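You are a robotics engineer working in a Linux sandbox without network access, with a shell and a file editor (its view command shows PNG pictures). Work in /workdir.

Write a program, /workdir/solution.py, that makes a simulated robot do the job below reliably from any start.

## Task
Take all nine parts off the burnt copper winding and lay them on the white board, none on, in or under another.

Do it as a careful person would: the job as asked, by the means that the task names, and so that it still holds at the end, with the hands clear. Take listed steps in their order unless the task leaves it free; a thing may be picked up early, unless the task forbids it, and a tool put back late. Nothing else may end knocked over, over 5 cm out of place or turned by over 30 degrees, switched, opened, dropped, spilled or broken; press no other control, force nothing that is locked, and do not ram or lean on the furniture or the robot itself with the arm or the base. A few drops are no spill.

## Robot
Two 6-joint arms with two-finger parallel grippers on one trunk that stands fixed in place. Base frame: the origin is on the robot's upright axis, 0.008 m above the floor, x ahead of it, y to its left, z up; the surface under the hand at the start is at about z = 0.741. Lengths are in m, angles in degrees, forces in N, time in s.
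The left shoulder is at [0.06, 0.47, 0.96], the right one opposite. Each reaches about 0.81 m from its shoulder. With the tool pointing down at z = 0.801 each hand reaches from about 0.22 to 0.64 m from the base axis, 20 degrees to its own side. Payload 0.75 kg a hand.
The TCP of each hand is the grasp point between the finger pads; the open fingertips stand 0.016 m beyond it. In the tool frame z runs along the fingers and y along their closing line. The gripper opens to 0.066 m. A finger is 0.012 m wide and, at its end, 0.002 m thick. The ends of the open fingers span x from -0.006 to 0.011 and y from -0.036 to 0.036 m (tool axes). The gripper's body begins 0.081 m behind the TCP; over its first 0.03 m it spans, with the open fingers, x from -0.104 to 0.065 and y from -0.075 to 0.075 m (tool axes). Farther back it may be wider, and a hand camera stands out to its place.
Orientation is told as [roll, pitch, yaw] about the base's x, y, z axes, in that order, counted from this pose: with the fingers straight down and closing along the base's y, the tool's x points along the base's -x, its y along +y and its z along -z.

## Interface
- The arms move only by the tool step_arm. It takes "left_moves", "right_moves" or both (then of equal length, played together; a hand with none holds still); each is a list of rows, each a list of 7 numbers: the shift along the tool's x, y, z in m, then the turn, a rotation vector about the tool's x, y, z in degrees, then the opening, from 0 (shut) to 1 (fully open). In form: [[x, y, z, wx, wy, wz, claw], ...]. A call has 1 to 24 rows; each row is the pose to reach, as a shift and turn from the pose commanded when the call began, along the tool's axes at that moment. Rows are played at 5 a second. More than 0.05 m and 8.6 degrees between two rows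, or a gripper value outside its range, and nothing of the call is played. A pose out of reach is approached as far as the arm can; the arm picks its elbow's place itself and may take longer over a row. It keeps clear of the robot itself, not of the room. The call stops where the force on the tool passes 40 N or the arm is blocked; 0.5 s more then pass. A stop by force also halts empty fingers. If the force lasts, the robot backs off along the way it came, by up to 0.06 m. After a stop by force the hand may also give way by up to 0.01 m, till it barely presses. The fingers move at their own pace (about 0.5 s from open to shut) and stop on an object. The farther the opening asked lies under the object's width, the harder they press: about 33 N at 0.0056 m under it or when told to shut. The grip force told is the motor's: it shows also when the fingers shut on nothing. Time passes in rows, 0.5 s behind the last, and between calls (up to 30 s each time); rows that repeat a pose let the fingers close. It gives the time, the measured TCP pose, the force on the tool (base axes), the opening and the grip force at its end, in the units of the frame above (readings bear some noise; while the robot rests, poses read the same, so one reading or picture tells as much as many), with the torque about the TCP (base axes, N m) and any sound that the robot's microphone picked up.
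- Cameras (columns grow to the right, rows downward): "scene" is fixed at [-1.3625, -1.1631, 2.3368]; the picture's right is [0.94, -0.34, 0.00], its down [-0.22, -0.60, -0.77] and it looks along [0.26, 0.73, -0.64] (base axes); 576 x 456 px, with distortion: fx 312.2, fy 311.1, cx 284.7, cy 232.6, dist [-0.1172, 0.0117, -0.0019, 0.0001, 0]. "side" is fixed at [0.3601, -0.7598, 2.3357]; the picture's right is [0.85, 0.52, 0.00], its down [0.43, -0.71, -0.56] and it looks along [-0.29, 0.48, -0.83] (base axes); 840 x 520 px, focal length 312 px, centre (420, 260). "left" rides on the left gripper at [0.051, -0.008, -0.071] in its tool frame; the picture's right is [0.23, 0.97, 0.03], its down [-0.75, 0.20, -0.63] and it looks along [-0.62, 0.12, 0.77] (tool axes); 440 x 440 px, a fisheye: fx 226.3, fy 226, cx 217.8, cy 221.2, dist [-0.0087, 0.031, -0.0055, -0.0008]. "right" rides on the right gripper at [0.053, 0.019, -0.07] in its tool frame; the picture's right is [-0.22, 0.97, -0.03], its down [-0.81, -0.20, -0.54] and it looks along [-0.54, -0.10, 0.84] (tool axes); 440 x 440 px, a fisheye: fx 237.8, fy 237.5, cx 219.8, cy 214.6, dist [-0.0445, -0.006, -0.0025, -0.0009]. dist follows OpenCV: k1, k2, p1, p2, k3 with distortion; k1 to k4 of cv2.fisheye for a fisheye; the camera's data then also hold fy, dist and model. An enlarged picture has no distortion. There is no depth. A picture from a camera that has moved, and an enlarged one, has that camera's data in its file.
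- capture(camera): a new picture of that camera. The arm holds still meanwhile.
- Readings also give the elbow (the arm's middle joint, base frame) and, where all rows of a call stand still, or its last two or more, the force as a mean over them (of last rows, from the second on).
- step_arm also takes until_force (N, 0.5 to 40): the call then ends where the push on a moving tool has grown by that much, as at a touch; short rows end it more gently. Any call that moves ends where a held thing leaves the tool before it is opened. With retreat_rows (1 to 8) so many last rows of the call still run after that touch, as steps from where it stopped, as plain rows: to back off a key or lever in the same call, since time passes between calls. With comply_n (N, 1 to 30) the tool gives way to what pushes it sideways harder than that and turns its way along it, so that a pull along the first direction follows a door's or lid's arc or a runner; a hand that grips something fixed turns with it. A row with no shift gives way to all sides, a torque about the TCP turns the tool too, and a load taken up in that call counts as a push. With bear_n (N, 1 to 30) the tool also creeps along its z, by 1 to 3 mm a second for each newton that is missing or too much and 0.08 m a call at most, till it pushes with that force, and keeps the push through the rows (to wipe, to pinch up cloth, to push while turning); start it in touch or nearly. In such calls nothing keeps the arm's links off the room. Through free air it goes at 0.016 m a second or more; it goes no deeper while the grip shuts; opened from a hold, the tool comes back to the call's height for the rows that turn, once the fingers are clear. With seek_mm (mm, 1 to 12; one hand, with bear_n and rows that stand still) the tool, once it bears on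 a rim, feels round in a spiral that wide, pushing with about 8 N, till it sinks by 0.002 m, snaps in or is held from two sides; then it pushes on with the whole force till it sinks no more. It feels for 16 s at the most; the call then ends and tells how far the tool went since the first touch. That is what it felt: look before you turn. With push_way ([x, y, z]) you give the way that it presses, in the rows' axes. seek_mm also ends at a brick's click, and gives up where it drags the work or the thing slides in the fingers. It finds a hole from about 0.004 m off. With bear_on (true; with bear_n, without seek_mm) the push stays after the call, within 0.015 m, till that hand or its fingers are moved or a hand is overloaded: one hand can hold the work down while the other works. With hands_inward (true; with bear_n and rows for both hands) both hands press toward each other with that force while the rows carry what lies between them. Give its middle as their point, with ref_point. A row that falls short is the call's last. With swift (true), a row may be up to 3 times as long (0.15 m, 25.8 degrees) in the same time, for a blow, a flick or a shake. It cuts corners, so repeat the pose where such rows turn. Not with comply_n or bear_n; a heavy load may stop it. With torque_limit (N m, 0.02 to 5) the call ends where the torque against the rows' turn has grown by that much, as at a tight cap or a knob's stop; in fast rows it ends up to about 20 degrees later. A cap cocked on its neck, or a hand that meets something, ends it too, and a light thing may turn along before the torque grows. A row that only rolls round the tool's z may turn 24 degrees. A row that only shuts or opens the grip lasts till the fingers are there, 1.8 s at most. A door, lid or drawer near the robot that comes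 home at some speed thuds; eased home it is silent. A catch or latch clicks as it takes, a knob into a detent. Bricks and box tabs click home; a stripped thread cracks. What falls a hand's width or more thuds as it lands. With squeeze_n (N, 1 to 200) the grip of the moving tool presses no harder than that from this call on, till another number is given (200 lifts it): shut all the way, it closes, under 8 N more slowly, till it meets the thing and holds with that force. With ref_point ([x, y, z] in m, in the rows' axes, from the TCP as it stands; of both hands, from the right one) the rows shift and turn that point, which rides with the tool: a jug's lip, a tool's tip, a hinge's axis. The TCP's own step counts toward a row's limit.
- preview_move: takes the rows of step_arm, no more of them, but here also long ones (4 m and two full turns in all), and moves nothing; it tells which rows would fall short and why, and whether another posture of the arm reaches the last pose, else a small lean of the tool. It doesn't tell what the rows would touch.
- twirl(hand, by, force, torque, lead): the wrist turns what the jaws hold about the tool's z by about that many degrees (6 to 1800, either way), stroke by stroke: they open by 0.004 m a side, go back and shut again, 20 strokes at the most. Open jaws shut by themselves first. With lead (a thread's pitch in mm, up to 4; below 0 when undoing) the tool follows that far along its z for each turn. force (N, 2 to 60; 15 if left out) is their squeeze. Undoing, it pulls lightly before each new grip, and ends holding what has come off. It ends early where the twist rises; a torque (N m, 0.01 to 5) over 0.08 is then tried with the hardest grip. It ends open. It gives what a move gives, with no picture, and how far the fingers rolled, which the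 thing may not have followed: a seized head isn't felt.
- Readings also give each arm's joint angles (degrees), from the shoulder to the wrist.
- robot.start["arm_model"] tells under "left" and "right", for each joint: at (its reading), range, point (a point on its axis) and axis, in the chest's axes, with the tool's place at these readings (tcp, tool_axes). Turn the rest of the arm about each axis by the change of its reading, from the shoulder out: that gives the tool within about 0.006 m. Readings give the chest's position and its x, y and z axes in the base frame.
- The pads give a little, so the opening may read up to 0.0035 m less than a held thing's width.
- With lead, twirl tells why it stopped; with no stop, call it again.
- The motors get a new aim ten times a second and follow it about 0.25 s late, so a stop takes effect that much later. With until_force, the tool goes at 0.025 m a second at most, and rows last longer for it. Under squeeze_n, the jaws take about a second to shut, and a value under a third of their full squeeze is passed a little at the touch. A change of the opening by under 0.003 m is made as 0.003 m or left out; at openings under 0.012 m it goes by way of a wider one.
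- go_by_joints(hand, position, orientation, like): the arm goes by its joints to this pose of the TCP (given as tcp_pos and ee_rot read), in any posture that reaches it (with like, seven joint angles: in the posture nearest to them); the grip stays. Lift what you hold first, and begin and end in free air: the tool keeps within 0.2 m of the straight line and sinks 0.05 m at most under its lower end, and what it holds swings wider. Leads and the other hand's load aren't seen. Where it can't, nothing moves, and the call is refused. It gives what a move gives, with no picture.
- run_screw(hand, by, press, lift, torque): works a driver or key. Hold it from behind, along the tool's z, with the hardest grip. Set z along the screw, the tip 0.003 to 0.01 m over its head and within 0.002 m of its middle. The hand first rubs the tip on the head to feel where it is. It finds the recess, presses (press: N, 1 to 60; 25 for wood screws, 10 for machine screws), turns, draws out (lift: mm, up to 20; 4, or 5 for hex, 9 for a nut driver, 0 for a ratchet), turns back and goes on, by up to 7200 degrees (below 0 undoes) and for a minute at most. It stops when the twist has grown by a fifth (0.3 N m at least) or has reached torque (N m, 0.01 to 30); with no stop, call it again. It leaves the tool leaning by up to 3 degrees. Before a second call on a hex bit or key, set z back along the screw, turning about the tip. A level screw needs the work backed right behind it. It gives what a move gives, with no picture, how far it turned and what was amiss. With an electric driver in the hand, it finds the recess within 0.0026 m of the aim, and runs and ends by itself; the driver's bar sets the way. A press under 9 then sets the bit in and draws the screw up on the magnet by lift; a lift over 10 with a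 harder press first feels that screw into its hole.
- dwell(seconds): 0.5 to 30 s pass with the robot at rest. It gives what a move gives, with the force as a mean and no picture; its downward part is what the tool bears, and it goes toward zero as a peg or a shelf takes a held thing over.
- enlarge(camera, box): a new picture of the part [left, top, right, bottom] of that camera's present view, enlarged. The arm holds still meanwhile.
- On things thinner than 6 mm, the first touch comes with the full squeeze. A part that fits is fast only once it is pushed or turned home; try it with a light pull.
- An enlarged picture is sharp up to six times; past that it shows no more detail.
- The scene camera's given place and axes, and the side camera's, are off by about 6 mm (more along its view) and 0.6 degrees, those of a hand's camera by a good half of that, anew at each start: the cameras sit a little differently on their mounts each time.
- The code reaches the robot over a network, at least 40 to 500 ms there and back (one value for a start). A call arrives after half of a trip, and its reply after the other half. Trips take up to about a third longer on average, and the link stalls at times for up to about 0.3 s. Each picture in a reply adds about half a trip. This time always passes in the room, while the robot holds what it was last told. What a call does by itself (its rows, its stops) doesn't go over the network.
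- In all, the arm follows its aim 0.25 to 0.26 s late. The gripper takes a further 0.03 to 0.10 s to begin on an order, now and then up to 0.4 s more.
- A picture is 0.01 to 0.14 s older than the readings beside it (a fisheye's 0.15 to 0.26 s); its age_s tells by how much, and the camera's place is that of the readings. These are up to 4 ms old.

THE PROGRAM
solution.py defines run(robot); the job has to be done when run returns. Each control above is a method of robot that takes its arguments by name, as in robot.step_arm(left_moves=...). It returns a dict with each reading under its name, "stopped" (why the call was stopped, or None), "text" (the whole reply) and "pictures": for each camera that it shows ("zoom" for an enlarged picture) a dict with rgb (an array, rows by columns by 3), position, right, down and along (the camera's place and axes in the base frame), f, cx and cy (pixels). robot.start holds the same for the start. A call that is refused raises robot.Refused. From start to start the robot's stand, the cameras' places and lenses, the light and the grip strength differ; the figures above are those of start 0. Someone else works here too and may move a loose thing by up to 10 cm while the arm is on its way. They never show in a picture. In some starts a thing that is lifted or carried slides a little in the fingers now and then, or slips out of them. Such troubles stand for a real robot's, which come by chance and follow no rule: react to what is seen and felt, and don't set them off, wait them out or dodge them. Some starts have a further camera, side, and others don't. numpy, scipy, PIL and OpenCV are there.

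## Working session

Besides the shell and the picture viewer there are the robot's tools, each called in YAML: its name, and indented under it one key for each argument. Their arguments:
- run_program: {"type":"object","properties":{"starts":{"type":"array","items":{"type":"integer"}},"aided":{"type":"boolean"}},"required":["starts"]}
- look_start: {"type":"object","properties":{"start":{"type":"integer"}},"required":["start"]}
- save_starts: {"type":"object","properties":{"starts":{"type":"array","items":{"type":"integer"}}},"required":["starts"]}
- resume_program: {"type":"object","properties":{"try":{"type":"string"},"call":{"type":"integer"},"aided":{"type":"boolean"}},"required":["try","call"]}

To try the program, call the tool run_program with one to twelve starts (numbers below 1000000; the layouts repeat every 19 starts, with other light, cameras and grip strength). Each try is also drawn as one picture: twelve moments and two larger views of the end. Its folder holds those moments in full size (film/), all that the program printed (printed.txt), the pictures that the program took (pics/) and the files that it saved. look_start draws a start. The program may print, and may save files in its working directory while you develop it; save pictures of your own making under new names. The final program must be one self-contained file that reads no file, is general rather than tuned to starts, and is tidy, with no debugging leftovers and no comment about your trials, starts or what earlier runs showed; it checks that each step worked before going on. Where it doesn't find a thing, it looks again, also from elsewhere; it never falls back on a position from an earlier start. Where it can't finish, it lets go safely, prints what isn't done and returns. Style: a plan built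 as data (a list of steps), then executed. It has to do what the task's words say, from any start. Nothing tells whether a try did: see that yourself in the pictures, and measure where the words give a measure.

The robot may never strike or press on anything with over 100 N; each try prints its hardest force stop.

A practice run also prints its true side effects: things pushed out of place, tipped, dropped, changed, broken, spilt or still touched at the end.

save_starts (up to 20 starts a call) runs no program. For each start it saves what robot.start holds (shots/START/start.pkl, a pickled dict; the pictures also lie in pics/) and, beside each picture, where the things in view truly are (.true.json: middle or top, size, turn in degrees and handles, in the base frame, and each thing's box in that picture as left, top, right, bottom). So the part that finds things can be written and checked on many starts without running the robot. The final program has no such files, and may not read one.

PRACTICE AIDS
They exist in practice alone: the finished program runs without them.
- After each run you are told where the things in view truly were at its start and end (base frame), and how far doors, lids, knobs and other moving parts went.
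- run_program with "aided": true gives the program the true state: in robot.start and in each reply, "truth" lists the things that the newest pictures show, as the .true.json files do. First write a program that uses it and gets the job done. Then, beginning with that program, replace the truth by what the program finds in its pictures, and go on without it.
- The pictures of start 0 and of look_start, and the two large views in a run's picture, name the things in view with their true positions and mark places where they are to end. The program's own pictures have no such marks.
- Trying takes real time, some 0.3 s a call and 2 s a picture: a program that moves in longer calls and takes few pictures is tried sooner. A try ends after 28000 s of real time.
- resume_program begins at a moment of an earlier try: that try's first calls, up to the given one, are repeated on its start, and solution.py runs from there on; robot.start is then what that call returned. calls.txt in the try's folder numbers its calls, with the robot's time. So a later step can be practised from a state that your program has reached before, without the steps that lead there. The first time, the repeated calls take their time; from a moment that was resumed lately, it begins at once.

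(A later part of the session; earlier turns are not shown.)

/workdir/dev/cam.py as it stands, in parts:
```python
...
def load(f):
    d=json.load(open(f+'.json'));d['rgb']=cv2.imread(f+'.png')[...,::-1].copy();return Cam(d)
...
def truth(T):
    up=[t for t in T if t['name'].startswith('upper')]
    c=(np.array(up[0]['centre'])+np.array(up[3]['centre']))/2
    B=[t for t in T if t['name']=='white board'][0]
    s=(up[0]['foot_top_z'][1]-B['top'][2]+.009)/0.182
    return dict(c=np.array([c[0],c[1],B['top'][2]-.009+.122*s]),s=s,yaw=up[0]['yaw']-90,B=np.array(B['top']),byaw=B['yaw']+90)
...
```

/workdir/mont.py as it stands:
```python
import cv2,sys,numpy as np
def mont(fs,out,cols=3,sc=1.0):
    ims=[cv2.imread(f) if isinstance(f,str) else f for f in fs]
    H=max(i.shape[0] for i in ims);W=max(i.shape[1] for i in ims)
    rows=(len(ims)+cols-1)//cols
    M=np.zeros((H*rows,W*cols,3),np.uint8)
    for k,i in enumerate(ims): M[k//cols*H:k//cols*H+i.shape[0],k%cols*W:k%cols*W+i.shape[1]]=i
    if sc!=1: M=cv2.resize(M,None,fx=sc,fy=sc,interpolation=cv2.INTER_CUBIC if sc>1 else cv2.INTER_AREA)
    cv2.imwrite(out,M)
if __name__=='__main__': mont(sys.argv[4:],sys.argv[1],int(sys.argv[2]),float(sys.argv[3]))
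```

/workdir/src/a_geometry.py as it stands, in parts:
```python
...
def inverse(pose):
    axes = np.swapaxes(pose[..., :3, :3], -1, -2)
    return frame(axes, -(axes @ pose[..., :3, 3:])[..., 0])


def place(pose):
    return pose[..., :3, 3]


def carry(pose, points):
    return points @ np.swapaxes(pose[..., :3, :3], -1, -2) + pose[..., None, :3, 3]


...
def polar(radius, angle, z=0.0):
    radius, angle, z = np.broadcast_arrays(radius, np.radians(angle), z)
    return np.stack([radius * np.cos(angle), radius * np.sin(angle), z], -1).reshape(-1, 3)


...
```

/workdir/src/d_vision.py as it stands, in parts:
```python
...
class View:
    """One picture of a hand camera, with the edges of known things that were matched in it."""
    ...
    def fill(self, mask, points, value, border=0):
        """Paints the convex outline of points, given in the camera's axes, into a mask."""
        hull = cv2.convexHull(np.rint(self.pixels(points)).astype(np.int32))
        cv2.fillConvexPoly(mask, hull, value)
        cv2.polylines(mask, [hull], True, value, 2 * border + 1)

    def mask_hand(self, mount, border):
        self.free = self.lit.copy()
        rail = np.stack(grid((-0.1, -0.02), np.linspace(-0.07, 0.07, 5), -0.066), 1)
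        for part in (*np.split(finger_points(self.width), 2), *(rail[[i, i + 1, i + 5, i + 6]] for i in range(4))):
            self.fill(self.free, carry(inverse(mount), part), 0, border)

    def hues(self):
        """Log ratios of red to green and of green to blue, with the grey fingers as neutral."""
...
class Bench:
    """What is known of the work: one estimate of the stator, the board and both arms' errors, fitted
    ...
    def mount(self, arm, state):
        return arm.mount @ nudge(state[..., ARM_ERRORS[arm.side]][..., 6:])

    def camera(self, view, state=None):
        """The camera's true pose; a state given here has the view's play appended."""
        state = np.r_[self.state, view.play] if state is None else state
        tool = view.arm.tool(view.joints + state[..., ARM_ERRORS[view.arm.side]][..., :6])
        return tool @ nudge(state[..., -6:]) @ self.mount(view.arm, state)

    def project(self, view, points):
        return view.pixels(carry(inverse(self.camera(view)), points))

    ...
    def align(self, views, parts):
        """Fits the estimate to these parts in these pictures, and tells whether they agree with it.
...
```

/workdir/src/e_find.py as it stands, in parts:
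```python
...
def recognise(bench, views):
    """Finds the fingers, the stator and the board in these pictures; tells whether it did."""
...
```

```bash
cd /workdir && cat > dev/layouts.py <<'EOF'
import sys,pickle,json;sys.path.insert(0,'/workdir/dev')
from cam import truth
import numpy as np
def things(s):
    th={}
    for c in ('scene','left','right','side'):
        try:
            for t in json.load(open(f'/workdir/shots/{s}/pics/000_{c}.true.json'))['things']: th[t['name'],t['yaw'],tuple(t.get('centre',[0]))]=t
        except FileNotFoundError: pass
    return list(th.values())
if __name__=='__main__':
    for s in range(19):
        T=truth(things(s));st=pickle.load(open(f'shots/{s}/start.pkl','rb'))
        d=lambda p,y:round(float(np.hypot(p[0]-.06,p[1]-y)),2)
        print(s,T['c'].round(3),round(T['s'],2),round(T['yaw']),T['B'].round(3),'stator L,R',d(T['c'],.47),d(T['c'],-.47),'board L,R',d(T['B'],.47),d(T['B'],-.47),np.round(st['left_tcp_pos'],2),np.round(st['right_tcp_pos'],2))
    for t in things(0): print(t)
EOF
python dev/layouts.py
```

```text
0 [0.46  0.166 0.854] 1.0 0 [ 0.48  -0.184  0.741] stator L,R 0.5 0.75 board L,R 0.78 0.51 [0.33 0.26 1.07] [ 0.29 -0.03  1.05]
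1 [0.459 0.098 0.854] 0.96 -2 [ 0.465 -0.253  0.746] stator L,R 0.55 0.69 board L,R 0.83 0.46 [0.37 0.19 1.01] [ 0.33 -0.13  1.04]
2 [0.384 0.167 0.853] 0.92 6 [ 0.439 -0.179  0.75 ] stator L,R 0.44 0.71 board L,R 0.75 0.48 [0.29 0.2  1.12] [ 0.35 -0.03  1.  ]
3 [0.38  0.237 0.864] 0.97 -2 [ 0.385 -0.113  0.754] stator L,R 0.4 0.78 board L,R 0.67 0.48 [0.42 0.41 1.08] [ 0.29 -0.01  1.05]
4 [0.406 0.132 0.868] 0.98 6 [ 0.463 -0.214  0.757] stator L,R 0.48 0.69 board L,R 0.79 0.48 [0.35 0.23 1.06] [ 0.28 -0.09  1.09]
5 [0.356 0.211 0.843] 0.86 -3 [ 0.357 -0.139  0.747] stator L,R 0.39 0.74 board L,R 0.68 0.44 [0.3  0.33 1.05] [ 0.29 -0.02  1.04]
6 [0.482 0.109 0.858] 1.0 3 [ 0.52  -0.239  0.745] stator L,R 0.56 0.72 board L,R 0.85 0.51 [0.38 0.25 1.07] [ 0.27 -0.1   1.08]
7 [0.447 0.133 0.859] 0.91 -3 [ 0.446 -0.218  0.757] stator L,R 0.51 0.72 board L,R 0.79 0.46 [0.32 0.16 1.08] [ 0.34 -0.09  1.01]
8 [0.374 0.279 0.844] 0.92 4 [ 0.419 -0.069  0.741] stator L,R 0.37 0.81 board L,R 0.65 0.54 [0.37 0.41 1.09] [ 0.4  -0.47  1.04]
9 [0.406 0.254 0.844] 0.91 1 [ 0.436 -0.095  0.742] stator L,R 0.41 0.8 board L,R 0.68 0.53 [0.36 0.34 1.04] [0.35 0.   1.  ]
10 [0.392 0.192 0.846] 0.87 -1 [ 0.405 -0.159  0.749] stator L,R 0.43 0.74 board L,R 0.72 0.46 [0.38 0.41 1.07] [ 0.29 -0.03  1.04]
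11 [0.424 0.166 0.864] 0.95 -2 [ 0.434 -0.184  0.758] stator L,R 0.47 0.73 board L,R 0.75 0.47 [0.3  0.19 1.08] [ 0.29 -0.02  1.05]
12 [0.435 0.032 0.864] 0.95 -6 [ 0.418 -0.319  0.758] stator L,R 0.58 0.63 board L,R 0.87 0.39 [0.35 0.7  1.06] [ 0.3  -0.19  1.13]
13 [0.405 0.106 0.856] 0.98 -2 [ 0.413 -0.244  0.746] stator L,R 0.5 0.67 board L,R 0.8 0.42 [0.35 0.23 1.09] [ 0.27 -0.11  1.08]
14 [0.431 0.138 0.869] 1.0 1 [ 0.456 -0.213  0.756] stator L,R 0.5 0.71 board L,R 0.79 0.47 [0.33 0.26 1.1 ] [ 0.35 -0.06  1.02]
15 [0.431 0.161 0.852] 0.93 -4 [ 0.424 -0.19   0.748] stator L,R 0.48 0.73 board L,R 0.75 0.46 [0.3  0.18 1.07] [ 0.35 -0.07  1.  ]
16 [0.422 0.115 0.86 ] 0.95 -2 [ 0.428 -0.235  0.753] stator L,R 0.51 0.69 board L,R 0.8 0.44 [0.3  0.2  1.11] [ 0.33 -0.12  1.05]
17 [0.448 0.125 0.848] 0.87 0 [ 0.465 -0.225  0.75 ] stator L,R 0.52 0.71 board L,R 0.8 0.47 [0.31 0.17 1.11] [ 0.34 -0.11  1.02]
18 [0.428 0.158 0.859] 0.91 -5 [ 0.419 -0.193  0.757] stator L,R 0.48 0.73 board L,R 0.75 0.45 [0.33 0.25 1.11] [ 0.35 -0.06  1.01]
{'name': 'white board', 'top': [0.48, -0.184, 0.741], 'size': [0.38, 0.42], 'yaw': -90.0}
{'name': 'lower burnt coil', 'centre': [0.499, 0.234, 0.836], 'size': [0.04, 0.078, 0.1], 'yaw': 60.0, 'tilt': 0, 'foot_top_z': [0.786, 0.886], 'box': [533, 289, 545, 302]}
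{'name': 'lower burnt coil', 'centre': [0.42, 0.234, 0.836], 'size': [0.04, 0.078, 0.1], 'yaw': 120.0, 'tilt': 0, 'foot_top_z': [0.786, 0.886], 'box': [519, 284, 532, 292]}
{'name': 'lower burnt coil', 'centre': [0.38, 0.165, 0.836], 'size': [0.04, 0.078, 0.1], 'yaw': -180.0, 'tilt': 0, 'foot_top_z': [0.786, 0.886]}
{'name': 'lower burnt coil', 'centre': [0.42, 0.097, 0.836], 'size': [0.04, 0.078, 0.1], 'yaw': -120.0, 'tilt': 0, 'foot_top_z': [0.786, 0.886]}
{'name': 'lower burnt coil', 'centre': [0.499, 0.097, 0.836], 'size': [0.04, 0.078, 0.1], 'yaw': -60.0, 'tilt': 0, 'foot_top_z': [0.786, 0.886], 'box': [523, 313, 538, 317]}
{'name': 'upper burnt coil', 'centre': [0.459, 0.234, 0.85], 'size': [0.019, 0.07, 0.128], 'yaw': 90.0, 'tilt': 0, 'foot_top_z': [0.786, 0.914], 'box': [526, 285, 539, 296]}
{'name': 'upper burnt coil', 'centre': [0.4, 0.2, 0.85], 'size': [0.019, 0.07, 0.128], 'yaw': 150.0, 'tilt': 0, 'foot_top_z': [0.786, 0.914], 'box': [516, 285, 526, 292]}
{'name': 'upper burnt coil', 'centre': [0.4, 0.131, 0.85], 'size': [0.019, 0.07, 0.128], 'yaw': -150.0, 'tilt': 0, 'foot_top_z': [0.786, 0.914]}
{'name': 'upper burnt coil', 'centre': [0.46, 0.097, 0.85], 'size': [0.019, 0.07, 0.128], 'yaw': -90.0, 'tilt': 0, 'foot_top_z': [0.786, 0.914], 'box': [517, 305, 530, 315]}
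{'name': 'green plug', 'centre': [0.332, 0.412, 0.738], 'size': [0.012, 0.012, 0.056], 'yaw': 180.0, 'tilt': 90, 'foot_top_z': [0.732, 0.744]}
{'name': 'red plug', 'centre': [0.372, 0.412, 0.738], 'size': [0.012, 0.012, 0.056], 'yaw': 180.0, 'tilt': 90, 'foot_top_z': [0.732, 0.744]}
{'name': 'blue plug', 'centre': [0.292, 0.412, 0.738], 'size': [0.012, 0.012, 0.056], 'yaw': 180.0, 'tilt': 90, 'foot_top_z': [0.732, 0.744]}
{'name': 'black plug', 'centre': [0.412, 0.412, 0.738], 'size': [0.012, 0.012, 0.056], 'yaw': 180.0, 'tilt': 90, 'foot_top_z': [0.732, 0.744]}
{'name': 'yellow plug', 'centre': [0.452, 0.413, 0.738], 'size': [0.012, 0.012, 0.056], 'yaw': 180.0, 'tilt': 90, 'foot_top_z': [0.732, 0.744]}
```

View /workdir/runs/003_start0/film.png

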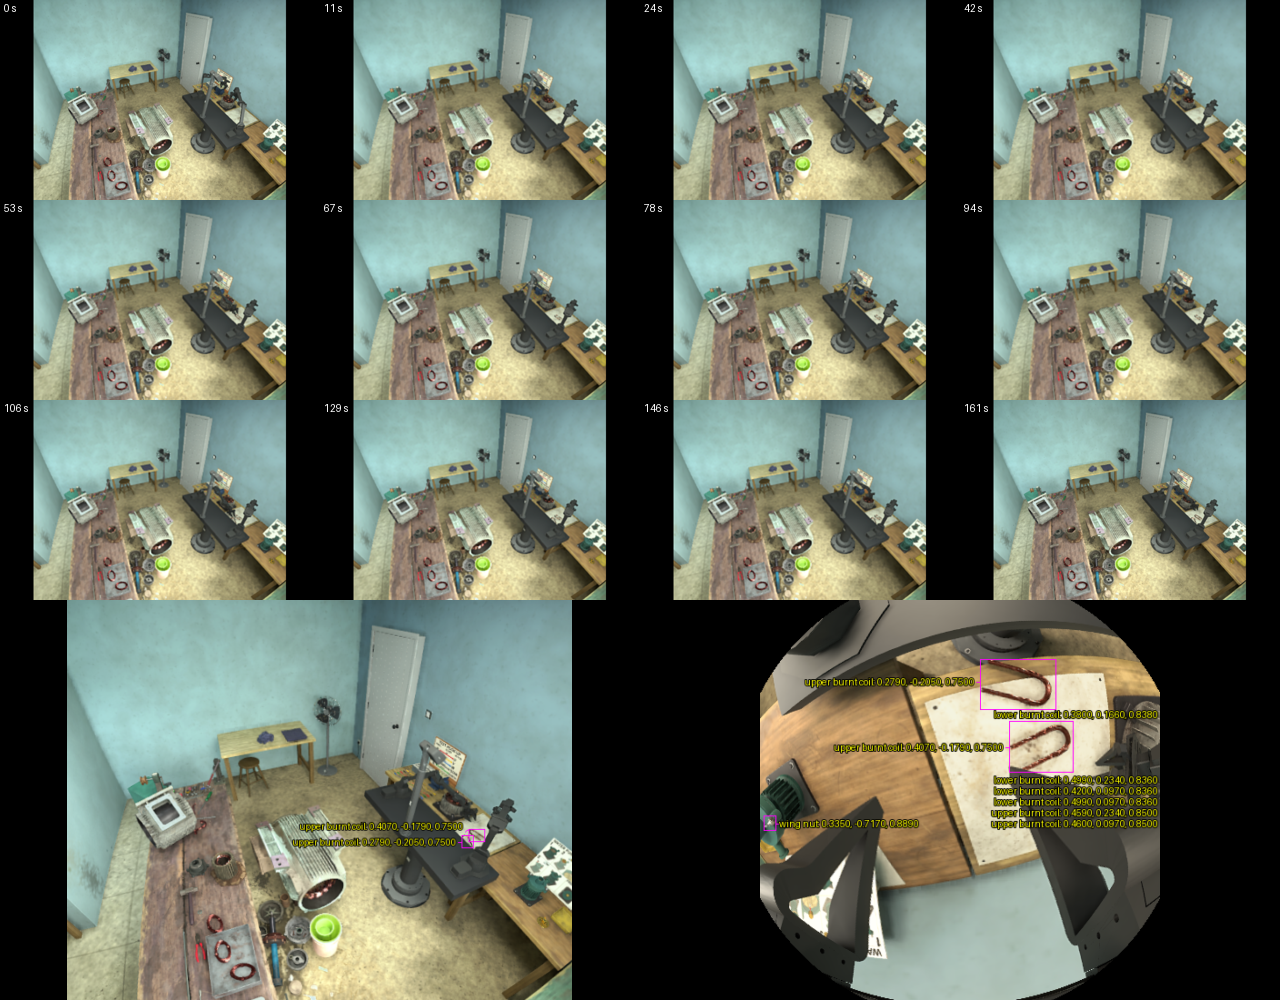

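```bash
cd /workdir && cat > dev/t4.py <<'EOF'
import sys,pickle,time;sys.path.insert(0,'/workdir/dev')
from cam import truth,mont
import glob
for f in sorted(glob.glob('src/[a-e]_*.py')): exec(compile(open(f).read(),f,'exec'))
np.set_printoptions(precision=2,suppress=True,linewidth=200)
class R: pass
def copper_mask(bench, view):
    red, yellow = view.hues()
    tint = cv2.GaussianBlur(red - 0.35 * yellow, (0, 0), 1.0)
    red = cv2.GaussianBlur(red, (0, 0), 1.0)
    core = np.zeros_like(view.free)
    view.fill(core, carry(inverse(bench.camera(view)) @ bench.stator, polar(CORE * bench.scale, np.arange(0, 360, 6))), 1, 1)
    core &= view.free
    lev=np.percentile(red[core>0],35)
    print(lev,np.percentile(red[core>0],[10,50,70,90]))
    mask = np.where(core, red > lev + 0.15, tint > 0.2).astype(np.uint8)
    return cv2.morphologyEx(mask, cv2.MORPH_CLOSE, np.ones((3, 3)))*view.free,red,yellow
ims=[]
for s in (0,3,5,6,8,12):
    L=pickle.load(open(f'runs/004_start{s}/log.pkl','rb'))
    r=R();r.start=L[0][1];T=truth(r.start['truth']);b=Bench(r)
    V=[]
    for k,rep,x in L:
        if k=='cap':
            a=[a for a in b.arms if a.side==x[0]][0];a.reading=x[1];V.append(View(a,rep['pictures'][a.side]))
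    S=[V[i] for i in (0,1,2,16,17,22)]
    ok=recognise(b,S)
    for i in (6,):
        v=V[i];b.align([v],b.found);v.mask_hand(b.mount(v.arm,b.state),3)
        m,red,yel=copper_mask(b,v)
        c=b.project(v,place(b.stator)[None])[0].astype(int);x0=np.clip(c[0]-150,0,140);y0=np.clip(c[1]-150,0,140)
        g=lambda a:cv2.cvtColor(np.clip(a*255,0,255).astype(np.uint8),cv2.COLOR_GRAY2BGR)
        ims+=[a[y0:y0+300,x0:x0+300] for a in (np.clip(v.rgb[...,::-1]*1.6,0,255).astype(np.uint8),g(red),g(m*.7+.3*(1-v.free)))]
mont(ims,'tmp/m.png',6)
EOF
python dev/t4.py
```

```text
0.18844423 [0.04 0.24 0.3  0.56]
0.21571368 [0.02 0.27 0.36 0.75]
0.24465771 [0.11 0.29 0.51 0.81]
0.2721686 [0.06 0.33 0.43 0.66]
0.2044864 [0.01 0.26 0.33 0.61]
0.46312574 [0.21 0.54 0.62 0.82]
```

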